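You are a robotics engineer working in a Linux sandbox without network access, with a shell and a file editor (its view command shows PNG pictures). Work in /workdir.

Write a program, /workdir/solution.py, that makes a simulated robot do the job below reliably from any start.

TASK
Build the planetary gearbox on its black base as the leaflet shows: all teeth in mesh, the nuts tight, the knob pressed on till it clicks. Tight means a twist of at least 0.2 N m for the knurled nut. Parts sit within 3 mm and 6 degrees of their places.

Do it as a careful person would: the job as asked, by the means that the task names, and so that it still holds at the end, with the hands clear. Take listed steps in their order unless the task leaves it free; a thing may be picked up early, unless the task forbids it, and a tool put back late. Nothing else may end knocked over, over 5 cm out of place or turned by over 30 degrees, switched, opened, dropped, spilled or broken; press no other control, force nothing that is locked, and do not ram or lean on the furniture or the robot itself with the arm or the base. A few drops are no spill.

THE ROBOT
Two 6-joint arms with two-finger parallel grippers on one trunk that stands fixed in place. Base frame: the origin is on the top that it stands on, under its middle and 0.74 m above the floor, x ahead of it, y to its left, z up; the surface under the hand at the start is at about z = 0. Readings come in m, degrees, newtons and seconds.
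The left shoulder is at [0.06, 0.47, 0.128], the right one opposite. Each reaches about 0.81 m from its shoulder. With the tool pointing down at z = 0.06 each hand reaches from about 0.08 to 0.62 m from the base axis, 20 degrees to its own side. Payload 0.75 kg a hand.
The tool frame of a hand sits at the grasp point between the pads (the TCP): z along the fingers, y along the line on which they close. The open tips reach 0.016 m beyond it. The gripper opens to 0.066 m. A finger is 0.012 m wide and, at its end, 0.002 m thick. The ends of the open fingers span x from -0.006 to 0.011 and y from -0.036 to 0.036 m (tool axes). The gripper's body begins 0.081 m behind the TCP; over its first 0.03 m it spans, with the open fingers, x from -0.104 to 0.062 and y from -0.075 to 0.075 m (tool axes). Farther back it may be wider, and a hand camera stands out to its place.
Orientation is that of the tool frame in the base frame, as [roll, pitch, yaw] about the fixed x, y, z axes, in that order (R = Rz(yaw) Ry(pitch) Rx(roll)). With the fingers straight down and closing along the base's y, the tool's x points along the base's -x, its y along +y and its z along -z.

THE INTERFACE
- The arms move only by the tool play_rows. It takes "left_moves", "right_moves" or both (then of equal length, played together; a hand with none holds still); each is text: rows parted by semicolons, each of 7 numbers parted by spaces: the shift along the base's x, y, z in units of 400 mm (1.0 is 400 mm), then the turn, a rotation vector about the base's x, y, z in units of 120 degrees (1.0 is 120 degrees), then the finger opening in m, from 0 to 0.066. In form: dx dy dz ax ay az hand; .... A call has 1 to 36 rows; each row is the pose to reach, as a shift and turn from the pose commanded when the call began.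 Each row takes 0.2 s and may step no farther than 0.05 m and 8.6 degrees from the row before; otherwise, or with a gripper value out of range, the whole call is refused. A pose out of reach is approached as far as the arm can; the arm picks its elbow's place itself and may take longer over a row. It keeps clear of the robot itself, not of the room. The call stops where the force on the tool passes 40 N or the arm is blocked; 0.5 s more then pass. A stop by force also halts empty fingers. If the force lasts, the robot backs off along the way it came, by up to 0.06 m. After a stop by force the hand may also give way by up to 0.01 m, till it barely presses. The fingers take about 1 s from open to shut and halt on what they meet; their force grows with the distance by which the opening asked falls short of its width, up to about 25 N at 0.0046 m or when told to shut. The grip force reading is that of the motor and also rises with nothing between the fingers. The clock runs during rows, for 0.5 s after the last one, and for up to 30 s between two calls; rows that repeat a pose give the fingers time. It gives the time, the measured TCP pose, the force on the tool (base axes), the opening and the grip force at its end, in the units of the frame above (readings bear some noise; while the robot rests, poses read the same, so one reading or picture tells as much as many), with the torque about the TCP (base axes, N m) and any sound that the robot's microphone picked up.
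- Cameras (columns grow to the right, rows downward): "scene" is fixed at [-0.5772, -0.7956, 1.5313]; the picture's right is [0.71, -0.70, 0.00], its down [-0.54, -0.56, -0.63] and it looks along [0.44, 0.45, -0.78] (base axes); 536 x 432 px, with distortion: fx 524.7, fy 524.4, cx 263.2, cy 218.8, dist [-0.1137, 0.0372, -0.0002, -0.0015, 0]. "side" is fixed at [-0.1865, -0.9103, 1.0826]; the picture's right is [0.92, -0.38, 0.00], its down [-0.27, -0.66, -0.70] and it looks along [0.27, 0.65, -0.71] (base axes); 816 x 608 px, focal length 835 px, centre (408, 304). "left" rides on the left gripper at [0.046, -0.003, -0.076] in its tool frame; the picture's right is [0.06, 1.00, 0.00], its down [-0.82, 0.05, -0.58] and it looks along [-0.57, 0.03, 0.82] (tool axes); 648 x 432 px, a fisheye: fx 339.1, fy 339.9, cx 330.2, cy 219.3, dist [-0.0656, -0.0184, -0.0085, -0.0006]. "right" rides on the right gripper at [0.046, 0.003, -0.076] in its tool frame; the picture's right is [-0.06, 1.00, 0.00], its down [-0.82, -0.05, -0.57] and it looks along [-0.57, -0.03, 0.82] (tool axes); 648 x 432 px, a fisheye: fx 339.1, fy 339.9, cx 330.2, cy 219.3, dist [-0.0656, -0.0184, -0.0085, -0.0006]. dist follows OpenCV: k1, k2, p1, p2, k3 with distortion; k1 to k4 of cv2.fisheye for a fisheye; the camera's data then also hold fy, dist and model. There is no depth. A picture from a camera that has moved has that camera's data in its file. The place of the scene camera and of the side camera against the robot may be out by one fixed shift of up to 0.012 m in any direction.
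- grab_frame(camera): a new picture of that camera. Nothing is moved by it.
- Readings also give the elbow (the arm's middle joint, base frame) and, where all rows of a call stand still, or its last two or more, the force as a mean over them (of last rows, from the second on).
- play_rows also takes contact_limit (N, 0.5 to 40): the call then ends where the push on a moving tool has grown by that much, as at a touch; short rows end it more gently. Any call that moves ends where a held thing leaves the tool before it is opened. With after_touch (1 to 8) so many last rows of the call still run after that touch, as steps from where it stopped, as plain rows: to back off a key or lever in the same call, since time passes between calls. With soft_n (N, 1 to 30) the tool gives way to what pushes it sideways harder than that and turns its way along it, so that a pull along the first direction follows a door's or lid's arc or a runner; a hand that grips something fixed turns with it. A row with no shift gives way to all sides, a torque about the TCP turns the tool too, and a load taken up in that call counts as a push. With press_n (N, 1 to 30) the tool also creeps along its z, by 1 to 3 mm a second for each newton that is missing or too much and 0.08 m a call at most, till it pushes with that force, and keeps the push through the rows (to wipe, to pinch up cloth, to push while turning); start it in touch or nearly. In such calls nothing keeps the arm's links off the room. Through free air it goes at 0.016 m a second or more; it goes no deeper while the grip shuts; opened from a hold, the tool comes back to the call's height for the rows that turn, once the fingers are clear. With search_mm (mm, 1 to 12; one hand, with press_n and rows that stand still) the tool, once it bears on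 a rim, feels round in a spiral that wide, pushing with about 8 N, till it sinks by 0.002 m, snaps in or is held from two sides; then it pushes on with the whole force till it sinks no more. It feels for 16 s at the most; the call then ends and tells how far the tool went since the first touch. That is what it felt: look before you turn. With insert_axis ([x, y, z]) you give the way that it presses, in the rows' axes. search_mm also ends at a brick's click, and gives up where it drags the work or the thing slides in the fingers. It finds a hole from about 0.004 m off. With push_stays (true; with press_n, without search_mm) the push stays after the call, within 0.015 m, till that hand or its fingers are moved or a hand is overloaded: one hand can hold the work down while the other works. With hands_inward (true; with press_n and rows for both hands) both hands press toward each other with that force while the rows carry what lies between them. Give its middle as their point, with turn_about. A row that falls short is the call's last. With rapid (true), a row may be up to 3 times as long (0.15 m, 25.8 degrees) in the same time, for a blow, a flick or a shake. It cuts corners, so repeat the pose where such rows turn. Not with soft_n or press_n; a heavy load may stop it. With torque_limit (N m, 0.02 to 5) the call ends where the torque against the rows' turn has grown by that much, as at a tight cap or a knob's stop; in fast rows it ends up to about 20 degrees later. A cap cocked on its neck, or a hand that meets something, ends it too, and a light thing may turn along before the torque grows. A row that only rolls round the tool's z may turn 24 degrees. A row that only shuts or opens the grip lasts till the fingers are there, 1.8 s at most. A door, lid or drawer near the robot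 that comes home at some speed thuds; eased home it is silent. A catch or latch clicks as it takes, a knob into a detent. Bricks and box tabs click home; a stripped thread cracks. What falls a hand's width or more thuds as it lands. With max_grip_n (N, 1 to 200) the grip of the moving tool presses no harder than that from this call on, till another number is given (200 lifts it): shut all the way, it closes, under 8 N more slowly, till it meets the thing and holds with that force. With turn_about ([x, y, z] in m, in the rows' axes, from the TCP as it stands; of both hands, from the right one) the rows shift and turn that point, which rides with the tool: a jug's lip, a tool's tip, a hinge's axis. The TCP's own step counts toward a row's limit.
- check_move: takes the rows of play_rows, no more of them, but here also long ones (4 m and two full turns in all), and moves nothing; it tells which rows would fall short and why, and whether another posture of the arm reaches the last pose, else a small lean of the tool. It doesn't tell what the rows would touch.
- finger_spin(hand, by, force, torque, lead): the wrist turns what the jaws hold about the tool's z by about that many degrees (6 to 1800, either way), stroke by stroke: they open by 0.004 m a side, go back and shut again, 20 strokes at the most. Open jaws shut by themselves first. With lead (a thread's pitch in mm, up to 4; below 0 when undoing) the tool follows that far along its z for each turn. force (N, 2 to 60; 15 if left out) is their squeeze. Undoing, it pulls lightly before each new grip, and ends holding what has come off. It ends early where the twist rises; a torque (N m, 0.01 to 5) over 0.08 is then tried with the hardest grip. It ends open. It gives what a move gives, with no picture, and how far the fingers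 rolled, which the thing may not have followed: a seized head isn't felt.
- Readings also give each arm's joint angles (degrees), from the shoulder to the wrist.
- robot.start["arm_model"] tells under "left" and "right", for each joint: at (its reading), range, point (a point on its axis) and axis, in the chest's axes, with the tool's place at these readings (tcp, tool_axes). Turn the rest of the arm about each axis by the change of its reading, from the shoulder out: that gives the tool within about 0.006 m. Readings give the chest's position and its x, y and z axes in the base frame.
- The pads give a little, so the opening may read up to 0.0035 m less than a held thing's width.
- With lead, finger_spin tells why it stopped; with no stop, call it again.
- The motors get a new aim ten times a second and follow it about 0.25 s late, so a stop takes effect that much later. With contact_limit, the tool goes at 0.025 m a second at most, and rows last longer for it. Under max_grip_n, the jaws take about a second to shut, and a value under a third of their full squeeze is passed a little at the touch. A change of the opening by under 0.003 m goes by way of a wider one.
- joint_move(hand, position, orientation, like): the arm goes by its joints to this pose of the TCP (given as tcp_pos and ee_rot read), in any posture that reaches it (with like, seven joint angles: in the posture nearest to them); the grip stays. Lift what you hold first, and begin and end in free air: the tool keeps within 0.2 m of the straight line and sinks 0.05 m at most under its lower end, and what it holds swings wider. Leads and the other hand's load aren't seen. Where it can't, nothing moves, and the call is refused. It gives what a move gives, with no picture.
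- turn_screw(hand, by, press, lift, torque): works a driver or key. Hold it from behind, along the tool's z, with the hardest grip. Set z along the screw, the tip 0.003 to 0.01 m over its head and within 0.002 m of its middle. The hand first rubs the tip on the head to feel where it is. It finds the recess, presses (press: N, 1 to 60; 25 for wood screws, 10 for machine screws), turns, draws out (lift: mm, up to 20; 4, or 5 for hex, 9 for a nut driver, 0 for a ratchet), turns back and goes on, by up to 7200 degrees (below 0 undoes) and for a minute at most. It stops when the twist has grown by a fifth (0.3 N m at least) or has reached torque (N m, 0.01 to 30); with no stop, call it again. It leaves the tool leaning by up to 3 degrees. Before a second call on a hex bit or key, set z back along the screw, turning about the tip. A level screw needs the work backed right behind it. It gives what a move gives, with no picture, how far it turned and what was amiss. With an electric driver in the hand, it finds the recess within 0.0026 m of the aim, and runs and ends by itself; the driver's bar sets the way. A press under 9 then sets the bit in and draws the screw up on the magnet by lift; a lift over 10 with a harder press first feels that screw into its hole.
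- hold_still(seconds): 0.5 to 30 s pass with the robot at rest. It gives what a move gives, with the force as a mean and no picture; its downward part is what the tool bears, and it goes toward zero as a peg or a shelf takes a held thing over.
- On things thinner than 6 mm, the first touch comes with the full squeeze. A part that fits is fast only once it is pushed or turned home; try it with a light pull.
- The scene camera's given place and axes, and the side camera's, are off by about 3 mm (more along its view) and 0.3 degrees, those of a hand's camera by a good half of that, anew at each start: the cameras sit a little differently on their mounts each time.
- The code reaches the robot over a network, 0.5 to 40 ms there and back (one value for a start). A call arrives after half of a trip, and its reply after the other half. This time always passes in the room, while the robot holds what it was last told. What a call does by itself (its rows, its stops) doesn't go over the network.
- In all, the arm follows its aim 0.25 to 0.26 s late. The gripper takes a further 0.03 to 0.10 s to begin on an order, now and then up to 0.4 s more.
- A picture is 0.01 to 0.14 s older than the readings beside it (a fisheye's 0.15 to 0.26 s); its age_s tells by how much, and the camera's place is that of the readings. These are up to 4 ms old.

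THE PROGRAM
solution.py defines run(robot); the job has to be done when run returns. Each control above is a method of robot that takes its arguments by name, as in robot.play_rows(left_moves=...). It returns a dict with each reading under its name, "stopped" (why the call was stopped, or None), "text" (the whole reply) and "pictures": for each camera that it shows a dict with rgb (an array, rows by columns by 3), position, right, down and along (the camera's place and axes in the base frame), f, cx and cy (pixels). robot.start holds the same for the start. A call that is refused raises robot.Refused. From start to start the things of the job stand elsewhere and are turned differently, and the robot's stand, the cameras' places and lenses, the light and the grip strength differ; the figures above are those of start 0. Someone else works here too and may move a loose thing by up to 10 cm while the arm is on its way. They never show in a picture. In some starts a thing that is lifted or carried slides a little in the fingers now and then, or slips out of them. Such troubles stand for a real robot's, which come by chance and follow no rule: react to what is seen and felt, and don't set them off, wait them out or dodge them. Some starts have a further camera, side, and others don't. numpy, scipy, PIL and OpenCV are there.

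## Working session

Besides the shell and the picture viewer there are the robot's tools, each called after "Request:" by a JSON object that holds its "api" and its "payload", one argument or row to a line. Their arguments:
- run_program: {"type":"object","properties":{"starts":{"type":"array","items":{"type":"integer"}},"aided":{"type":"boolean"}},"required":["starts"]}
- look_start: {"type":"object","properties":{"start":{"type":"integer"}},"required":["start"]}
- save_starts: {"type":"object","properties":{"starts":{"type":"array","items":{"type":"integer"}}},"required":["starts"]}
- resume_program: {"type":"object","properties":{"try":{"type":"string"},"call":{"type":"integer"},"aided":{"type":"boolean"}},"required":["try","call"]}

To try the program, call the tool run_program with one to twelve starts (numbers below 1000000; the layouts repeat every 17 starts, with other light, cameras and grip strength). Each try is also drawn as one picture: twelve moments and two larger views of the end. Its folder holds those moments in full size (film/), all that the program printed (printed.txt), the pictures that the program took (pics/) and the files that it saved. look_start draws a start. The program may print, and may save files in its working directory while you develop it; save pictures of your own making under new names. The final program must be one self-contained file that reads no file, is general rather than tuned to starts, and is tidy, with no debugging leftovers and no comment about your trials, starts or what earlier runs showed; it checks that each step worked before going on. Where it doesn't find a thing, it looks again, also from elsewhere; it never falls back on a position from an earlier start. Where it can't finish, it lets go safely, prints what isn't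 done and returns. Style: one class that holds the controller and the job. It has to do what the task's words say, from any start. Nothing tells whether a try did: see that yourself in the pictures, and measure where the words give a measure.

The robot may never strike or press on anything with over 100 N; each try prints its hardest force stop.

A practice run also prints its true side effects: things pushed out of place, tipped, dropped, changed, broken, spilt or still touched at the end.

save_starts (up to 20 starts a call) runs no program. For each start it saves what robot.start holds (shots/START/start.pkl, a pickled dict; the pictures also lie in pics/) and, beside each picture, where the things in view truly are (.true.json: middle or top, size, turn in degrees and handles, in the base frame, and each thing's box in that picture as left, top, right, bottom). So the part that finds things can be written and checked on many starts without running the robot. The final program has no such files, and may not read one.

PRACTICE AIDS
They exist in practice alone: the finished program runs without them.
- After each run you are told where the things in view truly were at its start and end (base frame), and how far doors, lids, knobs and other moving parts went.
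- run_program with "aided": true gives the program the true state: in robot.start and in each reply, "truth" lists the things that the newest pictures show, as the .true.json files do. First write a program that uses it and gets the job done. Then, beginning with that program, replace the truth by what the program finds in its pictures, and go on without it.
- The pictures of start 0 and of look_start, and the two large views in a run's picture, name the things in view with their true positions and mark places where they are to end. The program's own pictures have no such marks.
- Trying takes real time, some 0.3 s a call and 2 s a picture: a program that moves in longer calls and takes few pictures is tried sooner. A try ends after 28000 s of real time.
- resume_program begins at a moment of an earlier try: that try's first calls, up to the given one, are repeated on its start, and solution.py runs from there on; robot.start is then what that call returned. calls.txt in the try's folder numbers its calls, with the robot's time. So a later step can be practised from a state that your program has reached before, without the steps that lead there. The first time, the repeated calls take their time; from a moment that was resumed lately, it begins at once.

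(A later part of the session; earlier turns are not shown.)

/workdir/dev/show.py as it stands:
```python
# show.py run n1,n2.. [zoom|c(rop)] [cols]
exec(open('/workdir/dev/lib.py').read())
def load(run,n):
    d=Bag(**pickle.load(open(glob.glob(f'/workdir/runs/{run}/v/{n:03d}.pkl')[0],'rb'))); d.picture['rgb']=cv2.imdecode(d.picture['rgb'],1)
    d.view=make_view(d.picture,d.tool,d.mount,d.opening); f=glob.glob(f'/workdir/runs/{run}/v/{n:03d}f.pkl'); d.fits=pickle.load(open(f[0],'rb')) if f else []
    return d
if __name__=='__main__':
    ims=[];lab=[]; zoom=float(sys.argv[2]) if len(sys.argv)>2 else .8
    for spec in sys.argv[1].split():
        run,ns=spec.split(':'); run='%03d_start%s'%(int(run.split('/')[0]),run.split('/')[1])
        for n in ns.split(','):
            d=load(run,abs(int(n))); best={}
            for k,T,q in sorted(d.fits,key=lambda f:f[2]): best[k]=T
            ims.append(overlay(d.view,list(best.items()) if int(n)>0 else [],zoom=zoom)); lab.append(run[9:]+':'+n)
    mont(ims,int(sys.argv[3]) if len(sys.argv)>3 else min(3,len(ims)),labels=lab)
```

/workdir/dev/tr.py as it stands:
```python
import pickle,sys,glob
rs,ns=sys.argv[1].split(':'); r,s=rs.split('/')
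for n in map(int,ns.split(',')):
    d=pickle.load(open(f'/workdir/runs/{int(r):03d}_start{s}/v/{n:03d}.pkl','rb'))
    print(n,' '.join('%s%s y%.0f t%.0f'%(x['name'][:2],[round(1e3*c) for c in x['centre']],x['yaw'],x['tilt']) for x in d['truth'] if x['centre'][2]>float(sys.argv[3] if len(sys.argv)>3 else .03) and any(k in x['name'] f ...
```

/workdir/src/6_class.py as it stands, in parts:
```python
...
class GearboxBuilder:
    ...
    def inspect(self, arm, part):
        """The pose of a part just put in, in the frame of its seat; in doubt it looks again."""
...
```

Request:
{"api": "run_program", "payload": {
  "starts": [2,3,4,5,7,8,13,14],
  "aided": true
}}

```text
start 2: the program ran to its end; ended at 4720 s after 3065 calls; force stops 0; side effects: none; picture: runs/026_start2/film.png
truly, at the start (base frame, m): bronze bush middle [0.072, 0.092, 0.008], turned -2.0 degrees; output carrier middle [0.488, -0.011, 0.017], turned 7.0 degrees; middle carrier middle [0.241, 0.001, 0.019], turned 175.0 degrees; planet gear middle [0.367, 0.075, 0.008], turned -100.0 degrees; planet gear middle [0.441, 0.07, 0.008], turned 1.0 degrees; planet gear middle [0.28, 0.158, 0.008], turned 126.0 degrees; planet gear middle [0.381, -0.239, 0.008], turned 36.0 degrees; planet gear middle [0.217, -0.196, 0.008], turned 58.0 degrees; planet gear middle [0.293, -0.363, 0.008], turned 33.0 degrees; ring gear middle [0.449, 0.297, 0.012], turned -82.0 degrees; ring gear middle [0.52, -0.425, 0.012], turned -102.0 degrees; sun gear middle [0.463, -0.176, 0.026], turned -130.0 degrees; gearbox cover middle [0.47, 0.181, 0.009], turned 0.0 degrees; knurled nut middle [0.397, -0.341, 0.008], turned 164.0 degrees; knurled nut middle [0.468, -0.278, 0.008], turned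 23.0 degrees; knurled nut middle [0.508, -0.101, 0.008], turned -144.0 degrees
truly, at the end (base frame, m): bronze bush middle [0.348, -0.05, 0.024], turned -58.0 degrees; output carrier middle [0.352, -0.043, 0.035], turned 61.0 degrees; middle carrier middle [0.353, -0.056, 0.055], turned -53.0 degrees; planet gear middle [0.319, -0.053, 0.067], turned 32.0 degrees; planet gear middle [0.366, -0.074, 0.067], turned 1.0 degrees; planet gear middle [0.36, -0.022, 0.067], turned -118.0 degrees; planet gear middle [0.318, -0.051, 0.045], turned -18.0 degrees; planet gear middle [0.364, -0.075, 0.045], turned -110.0 degrees; planet gear middle [0.363, -0.023, 0.045], turned 72.0 degrees; ring gear middle [0.358, -0.05, 0.066], turned -90.0 degrees; ring gear middle [0.358, -0.05, 0.042], turned -90.0 degrees; sun gear middle [0.348, -0.05, 0.084], turned -123.0 degrees; gearbox cover middle [0.339, -0.036, 0.087], turned 30.0 degrees; knurled nut middle [0.315, 0.006, 0.092], turned 23.0 degrees; knurled nut middle [0.299, -0.056, 0.086], turned -12.0 degrees; knurled nut middle [0.315, -0.106, 0.092], turned -149.0 degrees
Trying again: the nut is not in its seat.
Trying again: the nut is not where it was.
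Trying again: the nut is not in its seat.
Trying again: the nut is not where it was.
Trying again: the nut is not where it was.
Trying again: the nut is not where it was.
Trying again: the nut is not where it was.
Trying again: the nut is not where it was.
Trying again: the nut is not where it was.
Trying again: the nut is not where it was.
Trying again: the nut is not where it was.
Trying again: the nut is not where it was.
Trying again: the nut is not where it was.
Trying again: the nut is not where it was.
Trying again: the nut is not where it was.
Trying again: the nut is not where it was.
Stopped: no nut is to be found within reach.
Not fitted: nut, knob.
built 15 real 10055 cpu 5735

start 3: the program ran to its end; ended at 2452 s after 1713 calls; force stops 1, the hardest at 40 N; side effects: none; picture: runs/026_start3/film.png
truly, at the start (base frame, m): bronze bush middle [0.128, 0.3, 0.008], turned 14.0 degrees; output carrier middle [0.483, -0.023, 0.017], turned 127.0 degrees; middle carrier middle [0.091, -0.314, 0.019], turned -2.0 degrees; planet gear middle [0.494, 0.069, 0.008], turned -49.0 degrees; planet gear middle [0.2, 0.109, 0.008], turned 68.0 degrees; planet gear middle [0.292, 0.071, 0.008], turned -95.0 degrees; planet gear middle [0.394, -0.185, 0.008], turned -159.0 degrees; planet gear middle [0.241, -0.405, 0.008], turned -68.0 degrees; planet gear middle [0.235, -0.125, 0.008], turned 177.0 degrees; ring gear middle [0.337, 0.19, 0.012], turned -68.0 degrees; ring gear middle [0.425, -0.434, 0.012], turned -6.0 degrees; sun gear middle [0.155, -0.119, 0.026], turned -147.0 degrees; gearbox cover middle [0.467, 0.209, 0.009], turned 1.0 degrees; knurled nut middle [0.311, -0.197, 0.008], turned 50.0 degrees; knurled nut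 middle [0.368, -0.257, 0.008], turned -35.0 degrees; knurled nut middle [0.49, -0.115, 0.008], turned 113.0 degrees
truly, at the end (base frame, m): bronze bush middle [0.348, -0.05, 0.024], turned -141.0 degrees; output carrier middle [0.341, -0.05, 0.035], turned 178.0 degrees; middle carrier middle [0.351, -0.057, 0.055], turned -70.0 degrees; planet gear middle [0.358, -0.078, 0.067], turned -84.0 degrees; planet gear middle [0.367, -0.027, 0.067], turned 36.0 degrees; planet gear middle [0.319, -0.045, 0.067], turned -54.0 degrees; planet gear middle [0.362, -0.077, 0.045], turned -69.0 degrees; planet gear middle [0.318, -0.048, 0.045], turned -70.0 degrees; planet gear middle [0.364, -0.025, 0.045], turned 170.0 degrees; ring gear middle [0.343, -0.058, 0.066], turned 150.0 degrees; ring gear middle [0.343, -0.041, 0.042], turned 30.0 degrees; sun gear middle [0.348, -0.05, 0.084], turned -161.0 degrees; gearbox cover middle [0.34, -0.064, 0.087], turned 150.0 degrees; knurled nut middle [0.316, -0.106, 0.092], turned -1.0 degrees; knurled nut middle [0.315, 0.006, 0.092], turned -108.0 degrees; knurled nut middle [0.413, -0.05, 0.092], turned 126.0 degrees
Trying again: the bush does not go in.
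Trying again: the planet does not go in.
Trying again: the nut is not in its seat.
Trying again: the nut is not where it was.
Trying again: the nut has moved.
Trying again: the nut has moved.
Trying again: the nut is not where it was.
Trying again: the nut is not where it was.
Trying again: the nut is not where it was.
Trying again: the nut has moved.
The gearbox is built.
built 17 real 4139 cpu 1223

start 4: the program ran to its end; ended at 658 s after 461 calls; force stops 0; side effects: none; picture: runs/026_start4/film.png
truly, at the start (base frame, m): bronze bush middle [0.215, 0.042, 0.008], turned 32.0 degrees; output carrier middle [0.356, 0.075, 0.017], turned 175.0 degrees; middle carrier middle [0.326, -0.196, 0.019], turned 166.0 degrees; planet gear middle [0.131, 0.162, 0.008], turned 87.0 degrees; planet gear middle [0.187, 0.341, 0.008], turned -41.0 degrees; planet gear middle [0.228, 0.208, 0.008], turned 5.0 degrees; planet gear middle [0.096, -0.185, 0.008], turned -74.0 degrees; planet gear middle [0.164, -0.115, 0.008], turned 59.0 degrees; planet gear middle [0.14, -0.305, 0.008], turned 142.0 degrees; ring gear middle [0.47, 0.359, 0.012], turned -73.0 degrees; ring gear middle [0.505, -0.415, 0.012], turned 146.0 degrees; sun gear middle [0.5, -0.075, 0.026], turned 142.0 degrees; gearbox cover middle [0.395, 0.194, 0.009], turned 5.0 degrees; knurled nut middle [0.43, 0.054, 0.008], turned 124.0 degrees; knurled nut middle [0.456, -0.166, 0.008], turned 136.0 degrees; knurled nut middle [0.276, -0.309, 0.008], turned -101.0 degrees
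truly, at the end (base frame, m): bronze bush middle [0.348, -0.05, 0.024], turned -18.0 degrees; output carrier middle [0.34, -0.05, 0.035], turned -179.0 degrees; middle carrier middle [0.326, -0.196, 0.019], turned 166.0 degrees; planet gear middle [0.131, 0.162, 0.008], turned 87.0 degrees; planet gear middle [0.187, 0.341, 0.008], turned -41.0 degrees; planet gear middle [0.228, 0.208, 0.008], turned 5.0 degrees; planet gear middle [0.363, -0.076, 0.045], turned -166.0 degrees; planet gear middle [0.362, -0.024, 0.045], turned -19.0 degrees; planet gear middle [0.318, -0.051, 0.045], turned 72.0 degrees; ring gear middle [0.47, 0.359, 0.012], turned -73.0 degrees; ring gear middle [0.343, -0.059, 0.042], turned 150.0 degrees; sun gear middle [0.5, -0.075, 0.026], turned 142.0 degrees; gearbox cover middle [0.395, 0.194, 0.009], turned 5.0 degrees; knurled nut middle [0.43, 0.054, 0.008], turned 124.0 degrees; knurled nut middle [0.456, -0.166, 0.008], turned 136.0 degrees; knurled nut middle [0.276, -0.309, 0.008], turned -101.0 degrees
Trying again: the bush sits badly in the fingers.
Trying again: the planet is not in its seat.
Trying again: the planet has moved.
Trying again: the planet is not between the fingers.
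Trying again: the planet is not in its seat.
Stopped: window done.
Not fitted: middle carrier, ring, planet, planet, planet, sun, cover, nut, nut, nut, knob.
built 6 real 577 cpu 131

start 5: the program ran to its end; ended at 3389 s after 2538 calls; force stops 1, the hardest at 40 N; side effects: none; picture: runs/026_start5/film.png
truly, at the start (base frame, m): bronze bush middle [0.269, 0.159, 0.008], turned -174.0 degrees; output carrier middle [0.179, -0.131, 0.017], turned 25.0 degrees; middle carrier middle [0.432, -0.182, 0.019], turned 72.0 degrees; planet gear middle [0.238, 0.007, 0.008], turned 140.0 degrees; planet gear middle [0.465, -0.011, 0.008], turned 76.0 degrees; planet gear middle [0.185, 0.37, 0.008], turned 137.0 degrees; planet gear middle [0.099, -0.313, 0.008], turned 124.0 degrees; planet gear middle [0.094, -0.223, 0.008], turned 70.0 degrees; planet gear middle [0.323, -0.178, 0.008], turned 126.0 degrees; ring gear middle [0.47, 0.302, 0.012], turned -106.0 degrees; ring gear middle [0.407, -0.33, 0.012], turned -167.0 degrees; sun gear middle [0.263, -0.271, 0.026], turned -110.0 degrees; gearbox cover middle [0.433, 0.195, 0.009], turned 28.0 degrees; knurled nut middle [0.434, 0.075, 0.008], turned 93.0 degrees; knurled nut middle [0.528, -0.34, 0.008], turned 146.0 degrees; knurled nut middle [0.186, -0.208, 0.008], turned -5.0 degrees
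truly, at the end (base frame, m): bronze bush middle [0.348, -0.049, 0.024], turned 151.0 degrees; output carrier middle [0.352, -0.043, 0.035], turned 59.0 degrees; middle carrier middle [0.352, -0.043, 0.055], turned 60.0 degrees; planet gear middle [0.363, -0.024, 0.067], turned -134.0 degrees; planet gear middle [0.363, -0.075, 0.066], turned -137.0 degrees; planet gear middle [0.335, -0.073, 0.067], turned 66.0 degrees; planet gear middle [0.318, -0.049, 0.045], turned -134.0 degrees; planet gear middle [0.364, -0.023, 0.045], turned 46.0 degrees; planet gear middle [0.363, -0.075, 0.045], turned -166.0 degrees; ring gear middle [0.357, -0.05, 0.066], turned -90.0 degrees; ring gear middle [0.358, -0.049, 0.042], turned -90.0 degrees; sun gear middle [0.554, -0.552, 0.026], turned -148.0 degrees; gearbox cover middle [0.433, 0.195, 0.009], turned 28.0 degrees; knurled nut middle [0.434, 0.075, 0.008], turned 93.0 degrees; knurled nut middle [0.528, -0.34, 0.008], turned 146.0 degrees; knurled nut middle [0.186, -0.208, 0.008], turned -5.0 degrees
Trying again: the planet is not in its seat.
Trying again: the planet is not in its seat.
Trying again: the sun is not in its seat.
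Trying again: the sun does not go in.
Trying again: the sun does not go in.
Trying again: the sun does not go in.
Trying again: the sun does not go in.
Trying again: the sun does not go in.
Trying again: the sun does not go in.
Trying again: the sun does not go in.
Trying again: the sun does not go in.
Trying again: the sun does not go in.
Trying again: the sun does not go in.
Trying again: the sun does not go in.
Trying again: the sun does not go in.
Stopped: the sun could not be put in.
Not fitted: sun, cover, nut, nut, nut, knob.
built 11 real 6005 cpu 438

start 7: the program ran to its end; ended at 933 s after 677 calls; force stops 0; side effects: none; picture: runs/026_start7/film.png
truly, at the start (base frame, m): bronze bush middle [0.477, -0.149, 0.008], turned -130.0 degrees; output carrier middle [0.337, 0.222, 0.017], turned -85.0 degrees; middle carrier middle [0.042, -0.237, 0.019], turned 138.0 degrees; planet gear middle [0.156, 0.338, 0.008], turned 132.0 degrees; planet gear middle [0.22, -0.038, 0.008], turned -98.0 degrees; planet gear middle [0.358, 0.344, 0.008], turned 56.0 degrees; planet gear middle [0.466, 0.061, 0.008], turned -128.0 degrees; planet gear middle [0.213, -0.184, 0.008], turned -133.0 degrees; planet gear middle [0.195, -0.098, 0.008], turned 55.0 degrees; ring gear middle [0.066, 0.188, 0.012], turned 80.0 degrees; ring gear middle [0.316, -0.322, 0.012], turned -174.0 degrees; sun gear middle [0.148, -0.014, 0.026], turned -114.0 degrees; gearbox cover middle [0.459, 0.178, 0.009], turned 1.0 degrees; knurled nut middle [0.366, -0.182, 0.008], turned -101.0 degrees; knurled nut middle [0.562, -0.328, 0.008], turned -120.0 degrees; knurled nut middle [0.48, -0.295, 0.008], turned 104.0 degrees
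truly, at the end (base frame, m): bronze bush middle [0.348, -0.05, 0.024], turned -141.0 degrees; output carrier middle [0.351, -0.043, 0.035], turned 67.0 degrees; middle carrier middle [0.352, -0.044, 0.055], turned 57.0 degrees; planet gear middle [0.364, -0.025, 0.067], turned -41.0 degrees; planet gear middle [0.36, -0.022, 0.045], turned -118.0 degrees; planet gear middle [0.362, -0.077, 0.067], turned -160.0 degrees; planet gear middle [0.318, -0.049, 0.067], turned 50.0 degrees; planet gear middle [0.366, -0.074, 0.045], turned -88.0 degrees; planet gear middle [0.318, -0.053, 0.045], turned -29.0 degrees; ring gear middle [0.343, -0.059, 0.066], turned 150.0 degrees; ring gear middle [0.343, -0.058, 0.042], turned 150.0 degrees; sun gear middle [0.348, -0.05, 0.084], turned -130.0 degrees; gearbox cover middle [0.459, 0.178, 0.009], turned 1.0 degrees; knurled nut middle [0.366, -0.182, 0.008], turned -101.0 degrees; knurled nut middle [0.562, -0.328, 0.008], turned -120.0 degrees; knurled nut middle [0.48, -0.295, 0.008], turned 104.0 degrees
Trying again: the planet is not where it was.
Trying again: the planet is not in its seat.
Trying again: the planet is not in its seat.
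Trying again: the planet does not go in.
Stopped: window done.
Not fitted: cover, nut, nut, nut, knob.
built 12 real 879 cpu 147

start 8: the program ran to its end; ended at 2146 s after 1434 calls; force stops 0; side effects: none; picture: runs/026_start8/film.png
truly, at the start (base frame, m): bronze bush middle [0.176, -0.014, 0.008], turned -45.0 degrees; output carrier middle [0.068, 0.156, 0.017], turned -41.0 degrees; middle carrier middle [0.357, -0.188, 0.019], turned -97.0 degrees; planet gear middle [0.209, 0.182, 0.008], turned -155.0 degrees; planet gear middle [0.287, 0.1, 0.008], turned 116.0 degrees; planet gear middle [0.189, 0.281, 0.008], turned 176.0 degrees; planet gear middle [0.203, -0.413, 0.008], turned -101.0 degrees; planet gear middle [0.076, -0.32, 0.008], turned 70.0 degrees; planet gear middle [0.191, -0.207, 0.008], turned -171.0 degrees; ring gear middle [0.392, 0.366, 0.012], turned -62.0 degrees; ring gear middle [0.377, -0.341, 0.012], turned -61.0 degrees; sun gear middle [0.273, -0.158, 0.026], turned -11.0 degrees; gearbox cover middle [0.462, 0.177, 0.009], turned 6.0 degrees; knurled nut middle [0.484, -0.043, 0.008], turned 131.0 degrees; knurled nut middle [0.484, 0.055, 0.008], turned 14.0 degrees; knurled nut middle [0.514, -0.305, 0.008], turned -31.0 degrees
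truly, at the end (base frame, m): bronze bush middle [0.348, -0.05, 0.024], turned -85.0 degrees; output carrier middle [0.34, -0.05, 0.035], turned 178.0 degrees; middle carrier middle [0.351, -0.057, 0.055], turned -67.0 degrees; planet gear middle [0.366, -0.026, 0.067], turned -31.0 degrees; planet gear middle [0.364, -0.025, 0.045], turned 110.0 degrees; planet gear middle [0.318, -0.046, 0.067], turned 29.0 degrees; planet gear middle [0.318, -0.049, 0.045], turned -133.0 degrees; planet gear middle [0.36, -0.077, 0.067], turned 87.0 degrees; planet gear middle [0.362, -0.077, 0.045], turned 78.0 degrees; ring gear middle [0.357, -0.05, 0.066], turned -90.0 degrees; ring gear middle [0.358, -0.05, 0.042], turned -90.0 degrees; sun gear middle [0.348, -0.05, 0.084], turned 64.0 degrees; gearbox cover middle [0.34, -0.036, 0.087], turned 30.0 degrees; knurled nut middle [0.316, -0.106, 0.092], turned 112.0 degrees; knurled nut middle [0.315, 0.006, 0.092], turned 12.0 degrees; knurled nut middle [0.339, -0.078, 0.092], turned -34.0 degrees
Trying again: the sun is not in its seat.
Trying again: the nut is not where it was.
Trying again: the nut is not in its seat.
Trying again: the nut is not in its seat.
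Trying again: the nut is not where it was.
Trying again: the nut is not where it was.
Trying again: the nut is not where it was.
Stopped: no nut is to be found within reach.
Not fitted: nut, knob.
built 15 real 4620 cpu 1713

start 13: the program ran to its end; ended at 2706 s after 1836 calls; force stops 0; side effects: none; picture: runs/026_start13/film.png
truly, at the start (base frame, m): bronze bush middle [0.286, 0.16, 0.008], turned 126.0 degrees; output carrier middle [0.404, 0.093, 0.017], turned -158.0 degrees; middle carrier middle [0.391, -0.199, 0.019], turned 99.0 degrees; planet gear middle [0.208, -0.003, 0.008], turned -15.0 degrees; planet gear middle [0.322, 0.055, 0.008], turned -9.0 degrees; planet gear middle [0.502, 0.119, 0.008], turned 8.0 degrees; planet gear middle [0.312, -0.27, 0.008], turned 172.0 degrees; planet gear middle [0.075, -0.23, 0.008], turned 0.0 degrees; planet gear middle [0.2, -0.357, 0.008], turned 27.0 degrees; ring gear middle [0.227, 0.382, 0.012], turned -143.0 degrees; ring gear middle [0.403, -0.451, 0.012], turned 130.0 degrees; sun gear middle [0.185, -0.454, 0.026], turned -42.0 degrees; gearbox cover middle [0.448, 0.23, 0.009], turned 6.0 degrees; knurled nut middle [0.461, -0.171, 0.008], turned 72.0 degrees; knurled nut middle [0.234, -0.243, 0.008], turned -80.0 degrees; knurled nut middle [0.263, -0.357, 0.008], turned -78.0 degrees
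truly, at the end (base frame, m): bronze bush middle [0.348, -0.05, 0.024], turned 155.0 degrees; output carrier middle [0.352, -0.056, 0.035], turned -56.0 degrees; middle carrier middle [0.341, -0.048, 0.055], turned 167.0 degrees; planet gear middle [0.361, -0.023, 0.045], turned -23.0 degrees; planet gear middle [0.369, -0.028, 0.067], turned -48.0 degrees; planet gear middle [0.357, -0.078, 0.067], turned -19.0 degrees; planet gear middle [0.365, -0.075, 0.045], turned 96.0 degrees; planet gear middle [0.319, -0.043, 0.067], turned -79.0 degrees; planet gear middle [0.318, -0.052, 0.045], turned -21.0 degrees; ring gear middle [0.343, -0.058, 0.066], turned 150.0 degrees; ring gear middle [0.343, -0.058, 0.042], turned 150.0 degrees; sun gear middle [0.348, -0.05, 0.084], turned 128.0 degrees; gearbox cover middle [0.34, -0.036, 0.087], turned 30.0 degrees; knurled nut middle [0.315, 0.006, 0.092], turned 46.0 degrees; knurled nut middle [0.537, -0.127, 0.012], turned 63.0 degrees; knurled nut middle [0.316, -0.106, 0.092], turned -117.0 degrees
Trying again: the sun is not in its seat.
Trying again: the cover is not where it was.
Trying again: the nut is not in its seat.
Trying again: the nut has moved.
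Trying again: the nut has moved.
Trying again: the nut has moved.
Trying again: the nut has moved.
Trying again: the nut has moved.
Trying again: the nut is not in its seat.
Trying again: the nut is not where it was.
Trying again: the way of the right hand is barred.
Trying again: the way of the right hand is barred.
Trying again: the way of the right hand is barred.
Trying again: the right hand does not get to its place.
Trying again: the way of the right hand is barred.
Stopped: the nut could not be put in.
Not fitted: nut, knob.
built 15 real 4888 cpu 1738

start 14: the program ran to its end; ended at 2637 s after 1833 calls; force stops 1, the hardest at 41 N; side effects: pg knob on the floor; picture: runs/026_start14/film.png
truly, at the start (base frame, m): bronze bush middle [0.002, 0.116, 0.008], turned -14.0 degrees; output carrier middle [0.434, -0.044, 0.017], turned 175.0 degrees; middle carrier middle [0.143, -0.25, 0.019], turned -7.0 degrees; planet gear middle [0.416, 0.099, 0.008], turned -20.0 degrees; planet gear middle [0.3, 0.417, 0.008], turned 4.0 degrees; planet gear middle [0.162, 0.37, 0.008], turned 177.0 degrees; planet gear middle [-0.006, -0.257, 0.008], turned -127.0 degrees; planet gear middle [0.25, 0.152, 0.008], turned -160.0 degrees; planet gear middle [0.284, -0.177, 0.008], turned -143.0 degrees; ring gear middle [0.324, 0.292, 0.012], turned -117.0 degrees; ring gear middle [0.322, -0.314, 0.012], turned 172.0 degrees; sun gear middle [0.204, -0.332, 0.026], turned 93.0 degrees; gearbox cover middle [0.437, 0.243, 0.009], turned 6.0 degrees; knurled nut middle [0.113, -0.098, 0.008], turned -28.0 degrees; knurled nut middle [0.44, -0.212, 0.008], turned 178.0 degrees; knurled nut middle [0.443, -0.287, 0.008], turned 18.0 degrees
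truly, at the end (base frame, m): bronze bush middle [0.298, 0.0, 0.024], turned -87.0 degrees; output carrier middle [0.301, -0.006, 0.035], turned -59.0 degrees; middle carrier middle [0.302, -0.006, 0.055], turned -56.0 degrees; planet gear middle [0.311, 0.027, 0.067], turned -25.0 degrees; planet gear middle [0.312, 0.027, 0.045], turned -108.0 degrees; planet gear middle [0.314, -0.025, 0.067], turned 7.0 degrees; planet gear middle [0.267, 0.0, 0.045], turned 134.0 degrees; planet gear middle [0.268, -0.002, 0.067], turned -52.0 degrees; planet gear middle [0.313, -0.026, 0.045], turned -47.0 degrees; ring gear middle [0.307, 0.0, 0.042], turned -90.0 degrees; ring gear middle [0.293, -0.009, 0.066], turned 150.0 degrees; sun gear middle [0.298, 0.0, 0.084], turned 136.0 degrees; gearbox cover middle [0.29, 0.014, 0.087], turned 30.0 degrees; knurled nut middle [0.363, 0.0, 0.092], turned -80.0 degrees; knurled nut middle [0.265, 0.056, 0.092], turned -131.0 degrees; knurled nut middle [0.265, -0.056, 0.092], turned -40.0 degrees
Trying again: the planet is not where it was.
Trying again: the nut is not where it was.
Trying again: the nut is not in its seat.
Trying again: the nut is not in its seat.
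Trying again: the nut is not in its seat.
Trying again: the nut has moved.
Trying again: the nut is not where it was.
Trying again: the nut is not where it was.
Trying again: the nut has moved.
Trying again: the nut is not where it was.
Trying again: the knob is not in its seat.
Stopped: no knob is to be found within reach.
Not fitted: knob.
built 16 real 4449 cpu 1320
```

```bash
cd /workdir; cat > dev/drops2.sh <<'E'
#!/bin/bash
awk '/DROP/{p=1} /^ fit_part/{p=0} p' $1/dev.txt | grep -E "DROP|=plan|=look_on|sight_loose|INT|=inspect|open_place|=hunt|=look_for|passed its|=fingers" | sed -E 's/^ +//; s/ q \[[^]]*\]//; s/r\[[^]]*\]//; s/!! play_rows.*passed.*/STOP/; s/N \[.*//; s/=inspect.* (#[0-9]+ q[0-9.]+).*/=ins \1/; s/=look_on_gearbox\[[0-9]+\] \(/G/; s/\(\[[-0-9., ]*, 0.092\], [-0-9.]*, 0\),? ?//g; s/!!INT [a-z_]+ [0-9.]+ the [a-z]+/!/; s/=look_for\[[0-9]*\]/L/' | tr -d "'" | tr '\n' ';' | sed -E 's/DROP/\nDROP/g; s/=plan/\n  /g; s/=sight_loose//g'; echo
E
chmod +x dev/drops2.sh; for s in 2 3 8; do echo "== $s"; dev/drops2.sh runs/026_start$s 2>&1 | cut -c1-290 | head -14; done
```

```text
== 2

DROP nut 18 [1.8 -5.5];! is not between the fingers;=ins #98 q0.21;G#102, [], []);=look_fo kn nu nu? nu?;
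   right cost 7 from [322.7 -150.9] lean 8 tilt0 True; #103 q0.36/84 [0.3 -0.0 0.3] z0.3 tilt0; #104 q0.25/71 [0.1 -0.2 0.8] z1.1 tilt0;! is not where it was;G#108, [], []);=look_fo kn nu nu? nu?;
   right cost 14 from [322.9 -150.3] lean 16 tilt0 True; #109 q0.45/98 [-0.0 -0.4 0.2] z0.2 tilt0; #110 q0.41/113 [-0.1 -0.1 1.3] z1.5 tilt0;=fingers[1] 16.0 -> 24.6 28.7;=ins #115 q0.43;=ins #126 q0.55;
DROP nut 18 [2.3 3.6];! is not between the fingers;=ins #134 q0.21;G#138, [], [([0.298, -0.056, 0.086], -12.0, 179)]);=look_fo kn nu?;
   right cost 44 from [513.4 -96.7] lean 8 tilt0 True; #139 q0.44/101 [1.0 -1.4 0.4] z0.4 tilt0; #140 q0.50/147 [-0.4 -0.4 1.5] z2.0 tilt0;=fingers[1] 16.0 -> 24.3 27.6;=ins #145 q0.52;=ins #156 q0.54;
== 3

DROP nut 5 [-1.7 -1.9];! is not between the fingers;=ins #144 q0.13;=look_fo kn nu@180;
   right cost 124 from [426.5 -163.7] lean 140 tilt180 False; #146 q0.50/146 [0.1 0.0 -0.2] z-0.2 tilt180; #147 q0.54/213 [0.5 0.1 -0.1] z-0.3 tilt180;STOP;=fingers[1] 16.0 -> 33.8 0.1;=open_place [531.1 -549.9 26.1] lean 140;=look_fo kn;G#172, [], []);=hunt[71] kn nu@90?;
   right cost 54 from [540.5 -565.6] lean 45 tilt90 False; #173 q0.30/47 [-13.4 19.3 0.1] z0.1 tilt90;! is not where it was;=look_fo kn;G#197, [], []);=hunt[71] kn nu@90?;
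   right cost 76 from [541.2 -563.5] lean -65 tilt90 False; #198 q0.48/107 [-13.6 16.8 0.4] z0.4 tilt90;! has moved;
   right cost 27 from [527.6 -546.7] lean 50 tilt90 False; #199 q0.31/63 [6.2 -8.4 3.1] z0.3 tilt180;! has moved;
   right cost 172 from [533.9 -555.0] lean 140 tilt180 False; #200 q0.33/49 [-2.3 -0.1 -0.0] z0.3 tilt180; #201 q0.22/88 [0.8 -0.2 -0.1] z0.2 tilt180;! is not where it was;=look_fo kn;G#225, [], []);=hunt[71] kn nu@90?;
   right cost 67 from [540.0 -564.0] lean 65 tilt90 False; #226 q0.34/49 [-11.9 18.2 0.1] z0.0 tilt90;! is not where it was;=look_fo kn;G#250, [], []);=hunt[71] kn;G#273, [], []);=hunt[71] kn nu? nu@180?;
   right cost 13 from [529.4 -555.8] lean 8 tilt0 True; #274 q0.33/63 [-0.5 9.2 13.0] z0.1 tilt90;! is not where it was;=look_fo kn nu@180?;G#298, [], []);=hunt[71] kn nu@90?;
   right cost 90 from [539.8 -563.5] lean -45 tilt90 False; #299 q0.53/154 [-12.7 16.6 0.5] z0.6 tilt90;! has moved;
   right cost 30 from [527.1 -546.9] lean -65 tilt90 False; #300 q0.48/110 [0.4 1.8 0.3] z0.9 tilt90; #301 q0.55/162 [-0.1 -0.6 1.0] z1.9 tilt90;=fingers[1] 16.0 -> 23.5 27.4;=open_place [252.2 -560.5 29.5] lean -65;=look_fo kn nu;
   right cost 5 from [246.2 -556.7] lean 8 tilt0 True; #304 q0.38/87 [0.1 -1.3 0.4] z0.4 tilt0; #305 q0.48/140 [-0.6 -0.0 1.8] z2.2 tilt0;=fingers[1] 16.0 -> 24.4 23.5;=ins #310 q0.62;=ins #321 q0.57;
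DROP knob 4 [-3.4 -0.9];! is not between the fingers;=ins #326 q0.44;=fingers[1] 31.0 -> 39.9 25.0;=ins #329 q0.51;
== 8

DROP sun 36 [-2.6 1.2];! is not between the fingers;=ins #83 q0.24;G#87, [q0.56 [354.1 -45.9 92.5] t27], [([0.356, -0.05, 0.092], 6.0, 32)]);=look_fo co kn nu? nu? nu? su@27;
   right cost 5 from [342.6 -44.9] lean 25 tilt27 False; #88 q0.51/477 [-0.6 -2.0 3.0] z64.7 tilt28; #89 q0.51/500 [0.1 0.1 0.2] z64.8 tilt28;=fingers[1] 1.5 -> 10.6 30.7;=open_place [510.8 -550.9 41.8] lean 28;=look_fo co kn nu? nu? nu? su;
   right cost 1 from [517.7 -550.4] lean 0 tilt0 True; #92 q0.46/382 [-0.7 -0.3 0.6] z0.6 tilt0; #93 q0.31/339 [0.2 -0.9 1.8] z2.4 tilt0;=fingers[1] 1.5 -> 10.7 28.0;=ins #98 q0.55;
DROP cover 13 [0.7 -3.2];! is not between the fingers;=ins #103 q0.40;=fingers[1] 21.8 -> 31.0 31.1;=ins #107 q0.56;
DROP nut 21 [0.8 1.4];! is not between the fingers;=ins #118 q0.25;G#122, [], [([0.34, -0.078, 0.092], -34.0, 180)]);=look_fo kn nu? nu?;
   left cost 39 from [482.3 60.8] lean 8 tilt0 True; #123 q0.58/130 [-2.7 -4.1 0.3] z0.3 tilt0; #124 q0.62/179 [-0.5 0.4 0.4] z0.6 tilt0;=fingers[1] 16.0 -> 24.0 26.9;=ins #129 q0.47;=ins #141 q0.57;
DROP nut 25 [2.6 1.3];! is not between the fingers;=ins #149 q0.31;G#153, [], [([0.339, -0.078, 0.093], -34.0, 179)]);=look_fo kn nu;
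   right cost 4 from [323.0 -158.1] lean 0 tilt0 True; #154 q0.39/93 [-0.5 0.3 0.1] z0.1 tilt0; #155 q0.21/63 [-0.1 -0.3 0.7] z0.9 tilt0;! is not where it was;G#159, [q0.46 [331.0 -100.2 123.8] t83], [([0.339, -0.078, 0.093], -34.0, 179)]);=look_fo kn nu nu@83;
   right cost 7 from [324.6 -96.4] lean 35 tilt83 False; #160 q0.23/49 [-0.9 0.4 5.6] z115.6 tilt90;! is not where it was;G#164, [], [([0.339, -0.078, 0.093], -34.0, 179)]);=look_fo kn nu;
   right cost 7 from [323.0 -158.2] lean 8 tilt0 True; #165 q0.39/90 [0.1 0.3 0.3] z0.4 tilt0; #166 q0.45/129 [-0.1 -0.3 1.5] z1.8 tilt0;=fingers[1] 16.0 -> 23.2 32.3;=ins #171 q0.59;=ins #181 q0.58;
```

```bash
cd /workdir && for s in 13 14; do echo "== $s"; dev/drops2.sh runs/026_start$s 2>&1 | cut -c1-290 | head -30; done; dev/drops2.sh runs/026_start5 | cut -c1-290 | head -12
```

```text
== 13

DROP sun 37 [-1.8 -0.0];! is not between the fingers;=ins #83 q0.28;G#87, [q0.55 [357.2 -51.1 89.5] t27], [([0.356, -0.048, 0.092], 74.0, 27)]);=look_fo co kn nu nu nu? su@27;
   right cost 7 from [345.6 -52.4] lean 30 tilt27 False; #88 q0.54/507 [-0.1 -0.5 2.5] z61.9 tilt25; #89 q0.51/529 [0.1 0.1 0.7] z63.0 tilt24;=fingers[1] 1.5 -> 10.7 27.1;=open_place [550.5 -555.3 42.3] lean 29;=look_fo co kn nu nu nu? su;
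   right cost 1 from [553.9 -556.7] lean 0 tilt0 True; #92 q0.49/418 [0.6 0.2 -0.3] z-0.4 tilt0; #93 q0.49/526 [0.2 0.2 -0.2] z-0.6 tilt0;=fingers[1] 1.5 -> 10.5 29.0;=ins #101 q0.55;
DROP cover 12 [3.5 0.0];! is not between the fingers;=ins #128 q0.70;
DROP nut 12 [-0.7 -0.7];! is not between the fingers;=ins #133 q0.55;=ins #144 q0.54;
DROP nut 12 [-1.9 -2.0];! is not between the fingers;=ins #152 q0.11;G#156, [], []);=look_fo kn nu?;
   right cost 39 from [460.6 -176.1] lean 0 tilt0 True; #157 q0.63/148 [0.8 1.3 0.1] z0.1 tilt0; #158 q0.44/136 [-0.1 0.7 0.7] z0.8 tilt0;=fingers[1] 16.0 -> 24.4 24.7;=ins #163 q0.58;=ins #176 q0.62;
DROP nut 10 [-1.4 3.6];! is not between the fingers;=ins #240 q0.27;G#244, [], []);=look_fo kn;G#267, [], []);=hunt[71] kn;G#290, [], []);=hunt[71] kn nu@90?;G#313, [], []);=hunt[71] kn nu@50?;
   right cost 63 from [528.4 -158.1] lean -55 tilt50 False; #314 q0.27/40 [28.5 -14.2 6.6] z-0.0 tilt90;! is not where it was;=look_fo kn;G#338, [], []);=hunt[71] kn;G#361, [], []);=hunt[71] kn nu@90?;G#384, [], []);=hunt[71] kn nu@180?;
   right cost 180 from [-76.5 -392.8] lean 140 tilt180 False;! of the right hand is barred;
   right cost 181 from [-76.5 -392.8] lean 140 tilt180 False;! of the right hand is barred;
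   right cost 190 from [-76.5 -392.8] lean 140 tilt180 False;! of the right hand is barred;
   right cost 196 from [-76.5 -392.8] lean 140 tilt180 False;! hand does not get to its place;
   right cost 196 from [-76.5 -392.8] lean 155 tilt180 False;! of the right hand is barred;! could not be put in;
== 14

DROP nut 24 [1.2 -2.3];! is not between the fingers;=ins #101 q0.24;G#105, [], []);=look_fo kn nu nu nu@50?;
   right cost 1 from [441.6 -295.1] lean 0 tilt0 True; #106 q0.54/123 [-0.3 0.5 0.2] z0.2 tilt0; #107 q0.63/180 [0.0 -0.4 0.4] z0.6 tilt0;=fingers[1] 16.0 -> 24.8 29.3;=ins #112 q0.61;=ins #123 q0.60;
DROP nut 20 [0.4 0.8];! is not between the fingers;=ins #131 q0.14;G#135, [], []);=look_fo kn nu@50?;
   right cost 43 from [287.5 -133.9] lean -25 tilt50 False; #136 q0.57/142 [-0.9 0.9 -0.4] z-0.4 tilt50; #137 q0.59/175 [0.3 1.8 -0.1] z-0.5 tilt50;=fingers[1] 16.0 -> 23.0 32.3;=open_place [502.7 -499.7 19.5] lean -25;=look_fo kn;G#162, [], []);=hunt[71] kn nu? nu?;
   right cost 8 from [495.1 -497.7] lean 8 tilt0 True; #163 q0.63/139 [-0.0 -1.1 0.2] z0.2 tilt0; #164 q0.68/187 [-0.3 -0.0 0.4] z0.6 tilt0;=fingers[1] 16.0 -> 23.3 32.9;=ins #169 q0.60;=ins #179 q0.56;
DROP nut 25 [-1.3 0.9];! is not between the fingers;=ins #187 q0.21;G#191, [], []);=look_fo kn;=hunt[62] kn nu nu@90?;
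   left cost 0 from [183.1 218.0] lean 0 tilt0 True; #212 q0.44/128 [2.5 -0.9 16.1] z0.1 tilt180;! has moved;
   left cost 122 from [185.6 217.1] lean 140 tilt180 False; #213 q0.41/115 [-1.6 1.1 -0.2] z-0.1 tilt180; #214 q0.44/167 [0.1 0.1 -0.1] z-0.2 tilt180;STOP;=fingers[1] 16.0 -> 24.1 32.6;=open_place [484.6 242.4 24.1] lean 142;=look_fo kn nu@90?;G#239, [q0.48 [289.5 -53.7 114.1] t87], []);=h
   right cost 7 from [283.0 -49.9] lean 35 tilt87 False; #240 q0.23/45 [3.7 6.5 15.2] z114.3 tilt97;! is not where it was;G#244, [], []);=look_fo kn nu@180? nu@90?;
   left cost 152 from [486.6 239.6] lean 140 tilt180 False; #245 q0.26/39 [1.4 2.6 0.0] z0.0 tilt180;! is not where it was;=look_fo kn nu@90?;G#269, [], []);=hunt[70] kn nu@180?;
   left cost 180 from [486.8 239.6] lean 140 tilt180 False; #270 q0.39/80 [-5.9 0.7 -3.1] z0.1 tilt90;! has moved;
   left cost 69 from [480.9 240.3] lean -65 tilt90 False; #271 q0.40/92 [-0.9 -0.4 0.3] z0.4 tilt90; #272 q0.42/117 [0.3 0.5 1.1] z1.5 tilt90;=fingers[1] 16.0 -> 23.0 32.5;=open_place [27.3 260.5 29.5] lean -64;=look_fo kn nu;
   left cost 0 from [28.4 268.4] lean 0 tilt0 True; #275 q0.40/91 [0.0 -0.3 -0.0] z-0.1 tilt0; #276 q0.22/62 [-0.1 -0.0 0.8] z0.7 tilt0;! is not where it was;=fingers[1] 49.1 -> 47.8 0.0;=look_fo kn nu;
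   left cost 1 from [28.5 268.3] lean 0 tilt0 True; #278 q0.39/93 [0.6 -0.1 0.1] z0.1 tilt0; #279 q0.33/97 [-0.2 -0.1 1.2] z1.3 tilt0;=fingers[1] 16.0 -> 24.9 29.7;=ins #283 q0.46;=ins #294 q0.51;
DROP knob 5 [-5.7 -5.4];! is not between the fingers;=ins #302 q0.27;G#306, [], []);=look_fo ;G#329, [], []);=hunt[71] ;G#352, [], []);=hunt[71] ;G#375, [], []);=hunt[71] ;!!INT fit_part 2632.9 no knob is to be found within reach;

DROP planet 12 [-0.9 1.1];! is not between the fingers;=ins #62 q0.30;G#66, [q0.64 [359.9 -31.7 78.1] t39], [([0.359, -0.028, 0.077], -171.0, 36), ([0.318, -0.05, 0.045], -134.0, 0), ([0.363, -0.024, 0.045], 45.0, 0), ([0.362, -0.076, 0.045], -163.0, 0)]);=look_fo co kn nu nu? nu? pl pl pl
   right cost 8 from [364.1 -28.8] lean -20 tilt39 False; #67 q0.69/518 [-1.3 0.7 2.2] z63.7 tilt38; #68 q0.62/498 [-0.2 -0.1 0.3] z64.4 tilt36;=fingers[1] 23.0 -> 32.2 30.9;=open_place [518.9 -550.3 17.7] lean -20;=look_fo co kn nu nu? nu? pl pl pl su;
   right cost 5 from [509.2 -549.4] lean 0 tilt0 True; #71 q0.53/382 [-0.0 0.3 0.9] z1.0 tilt0; #72 q0.49/449 [-0.3 -0.0 1.0] z2.0 tilt0;=fingers[1] 23.0 -> 32.2 30.3;=ins #77 q0.42;
DROP planet 33 [-1.6 -1.9];! is not between the fingers;=ins #82 q0.49;
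DROP planet 13 [0.8 -2.0];! is not between the fingers;=ins #90 q0.34;G#94, [q0.68 [365.3 -78.6 82.4] t18], [([0.361, -0.025, 0.067], -137.0, 0), ([0.365, -0.074, 0.082], 102.0, 20), ([0.343, -0.053, 0.075], -102.0, 90), ([0.317, -0.051, 0.045], -138.0, 0), ([0.362, -0.024, 0.045], 44.0, 0
   right cost 4 from [362.8 -78.8] lean 10 tilt18 False; #95 q0.61/456 [-1.3 1.1 2.7] z72.1 tilt19; #96 q0.61/503 [-0.1 0.1 0.5] z72.6 tilt19;=fingers[1] 23.0 -> 32.4 31.0;=open_place [553.3 -556.2 21.0] lean 4;=look_fo co kn nu nu? nu? pl su;
   right cost 7 from [550.6 -557.7] lean 0 tilt0 True; #99 q0.51/358 [-0.1 0.6 0.8] z0.8 tilt0; #100 q0.50/461 [0.1 0.0 1.0] z1.9 tilt0;=fingers[1] 23.0 -> 32.0 30.5;=ins #105 q0.65;
DROP sun 20 [3.1 -2.9];! is not between the fingers;=ins #113 q0.23;G#117, [q0.44 [357.9 -42.3 89.6] t47], [([0.355, -0.039, 0.091], -48.0, 49)]);=look_fo co kn nu nu? nu? su@47;
   left cost 8 from [358.8 -61.1] lean -25 tilt47 False; #118 q0.53/444 [2.7 -1.1 2.2] z61.8 tilt48; #119 q0.54/478 [-0.6 0.7 1.0] z62.7 tilt49;=fingers[1] 1.5 -> 10.1 33.0;=open_place [148.4 28.1 40.1] lean -25;=look_fo co kn nu nu? nu? su;
   right cost 1 from [147.2 36.9] lean 0 tilt0 True; #122 q0.38/319 [-4.7 1.1 0.5] z0.5 tilt0; #123 q0.37/397 [0.2 0.4 1.3] z1.7 tilt0;=fingers[1] 1.5 -> 10.8 31.5;STOP;! does not go in;=open_place [514.2 -524.7 31.9] lean 25;=look_fo co kn nu nu? nu? su;
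   right cost 0 from [517.9 -524.6] lean 0 tilt0 True; #137 q0.47/387 [0.2 0.7 0.2] z0.1 tilt0; #138 q0.45/485 [0.6 -0.5 0.8] z1.0 tilt0;=fingers[1] 1.5 -> 10.6 31.5;! does not go in;=open_place [413.0 -531.4 32.0] lean 21;=look_fo co kn nu nu? nu? su;
```

```bash
cd /workdir && grep -H "is not between the fingers" runs/0[12][0-9]_*/dev.txt | grep -v "runs/02[456]" | cut -c1-120 | head -40; for s in 7 13 14; do grep -B3 "is not where it was" runs/026_start$s/dev.txt | grep -E "sight_loose|INT" | head -3 | cut -c1-150; done; python dev/show.py "26/2:103,104 26/8:155 26/14:276 26/5:82,-82" 0.8 3
```

```text
runs/017_start1/dev.txt:   !!INT pick 169.1 the ring is not between the fingers
runs/017_start1/dev.txt:  !!INT carry_over 688.1 the cover is not between the fingers
runs/017_start1/dev.txt:   !!INT pick 971.7 the nut is not between the fingers
runs/017_start6/dev.txt:   !!INT pick 897.1 the nut is not between the fingers
runs/019_start11/dev.txt:   !!INT pick 1490.7 the nut is not between the fingers
runs/019_start12/dev.txt:   !!INT pick 575.9 the planet is not between the fingers
runs/019_start8/dev.txt:   !!INT pick 135.8 the output carrier is not between the fingers
runs/021_start1/dev.txt:  !!INT carry_over 617.0 the planet is not between the fingers
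runs/021_start15/dev.txt:   !!INT settle 830.4 the nut is not between the fingers
runs/023_start15/dev.txt:    !!INT lower 330.8 the planet is not between the fingers
runs/023_start15/dev.txt:  !!INT carry_over 2505.4 the planet is not between the fingers
runs/023_start34/dev.txt:   !!INT pick 224.9 the ring is not between the fingers
runs/023_start34/dev.txt:   !!INT settle 308.3 the planet is not between the fingers
runs/023_start36/dev.txt:   !!INT pick 909.1 the nut is not between the fingers
   =sight_loose #21 q0.57/400 [1.3 -0.8 1.4]r[-0.0 0.0 -0.4] z1.4 tilt0
   =sight_loose #22 q0.01/11 [4.5 0.6 0.0]r[0.0 0.0 5.7] z1.4 tilt0
   !!INT pick 216.8 the planet is not where it was
   =sight_loose #102 q0.07/112 [-3.3 19.6 -0.5]r[0.0 0.0 -54.1] z-0.6 tilt0
   !!INT pick 798.1 the cover is not where it was
   =sight_loose #314 q0.27/40 [28.5 -14.2 6.6]r[-14.6 -137.9 15.2] z-0.0 tilt90
   =sight_loose #28 q0.00/2 [5.7 -23.6 -0.0]r[0.0 0.0 5.6] z0.0 tilt0
   !!INT pick 266.2 the planet is not where it was
   =sight_loose #91 q0.53/124 [0.5 0.5 0.0]r[-0.0 0.0 2.8] z0.0 tilt0
```

View /tmp/m.png

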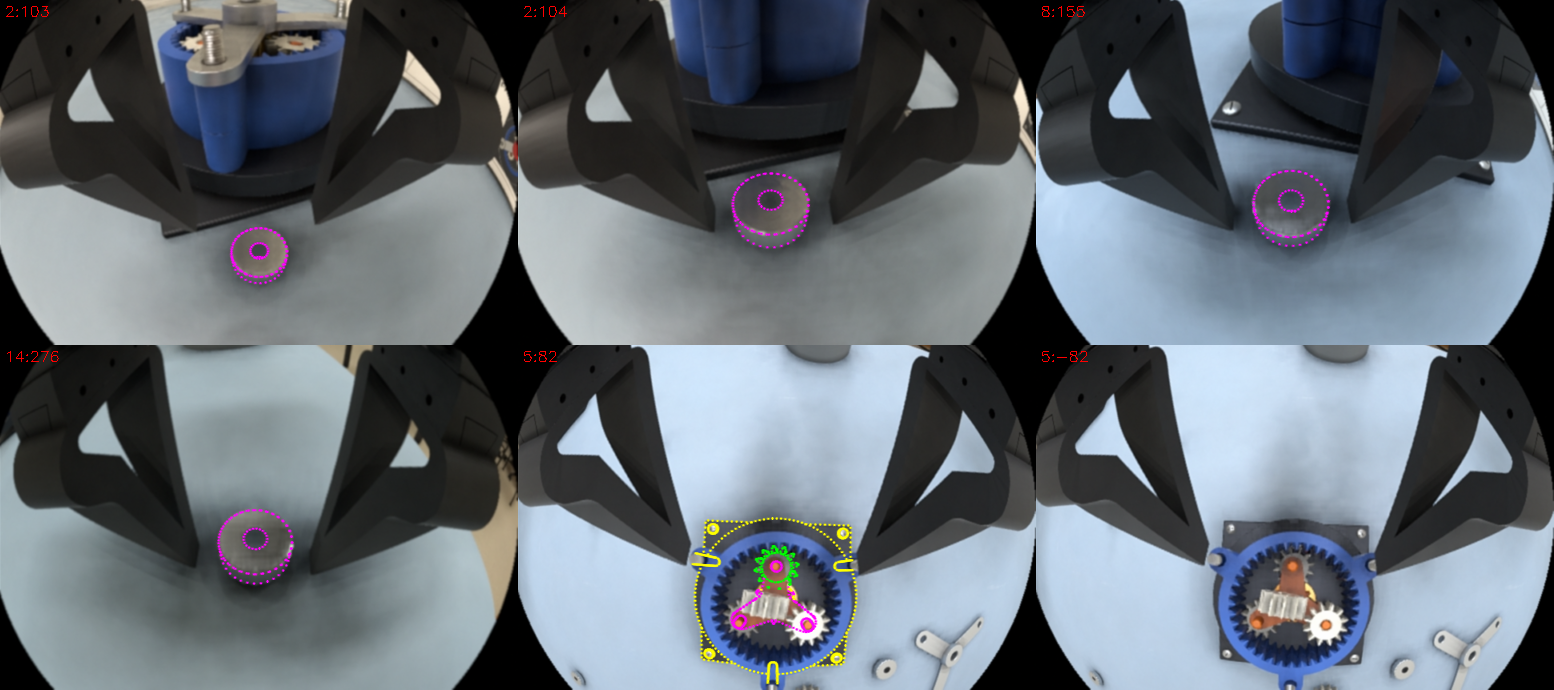

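```bash
cd /workdir && grep -E "=inspect.*#82" runs/026_start5/dev.txt; python dev/tr.py 26/3:149,173,198,199,200 nut 0 | cut -c1-200;  python dev/tr.py 26/14:139,216,245 nut 0| cut -c1-200; python dev/show.py "26/3:149,173,199 26/14:139,216,245 26/13:-241 26/2:-138 26/8:-122" 0.8 3
```

```text
  =inspect[2] #82 q0.49/130 [0.1 0.1 -14.6]r[1.3 -1.1 -5.7]
149 kn[316, -106, 92] y-1 t0 kn[315, 6, 92] y-109 t0 kn[533, -553, 12] y35 t90
173 kn[316, -106, 92] y-1 t0 kn[315, 6, 92] y-109 t0 kn[533, -553, 12] y35 t90
198 kn[316, -106, 92] y-1 t0 kn[315, 6, 92] y-109 t0 kn[533, -553, 12] y35 t90
199 kn[316, -106, 92] y-1 t0 kn[315, 6, 92] y-109 t0 kn[533, -553, 12] y35 t90
200 kn[316, -106, 92] y-1 t0 kn[315, 6, 92] y-109 t0 kn[533, -553, 12] y35 t90
139 kn[501, -490, 8] y-115 t0 kn[533, 234, 8] y-167 t0 kn[265, -56, 92] y-43 t0
216 kn[363, 0, 92] y-80 t0 kn[483, 249, 12] y109 t90 kn[266, -56, 92] y-40 t0
245 kn[363, 0, 92] y-80 t0 kn[483, 249, 12] y109 t90 kn[266, -56, 92] y-40 t0
```

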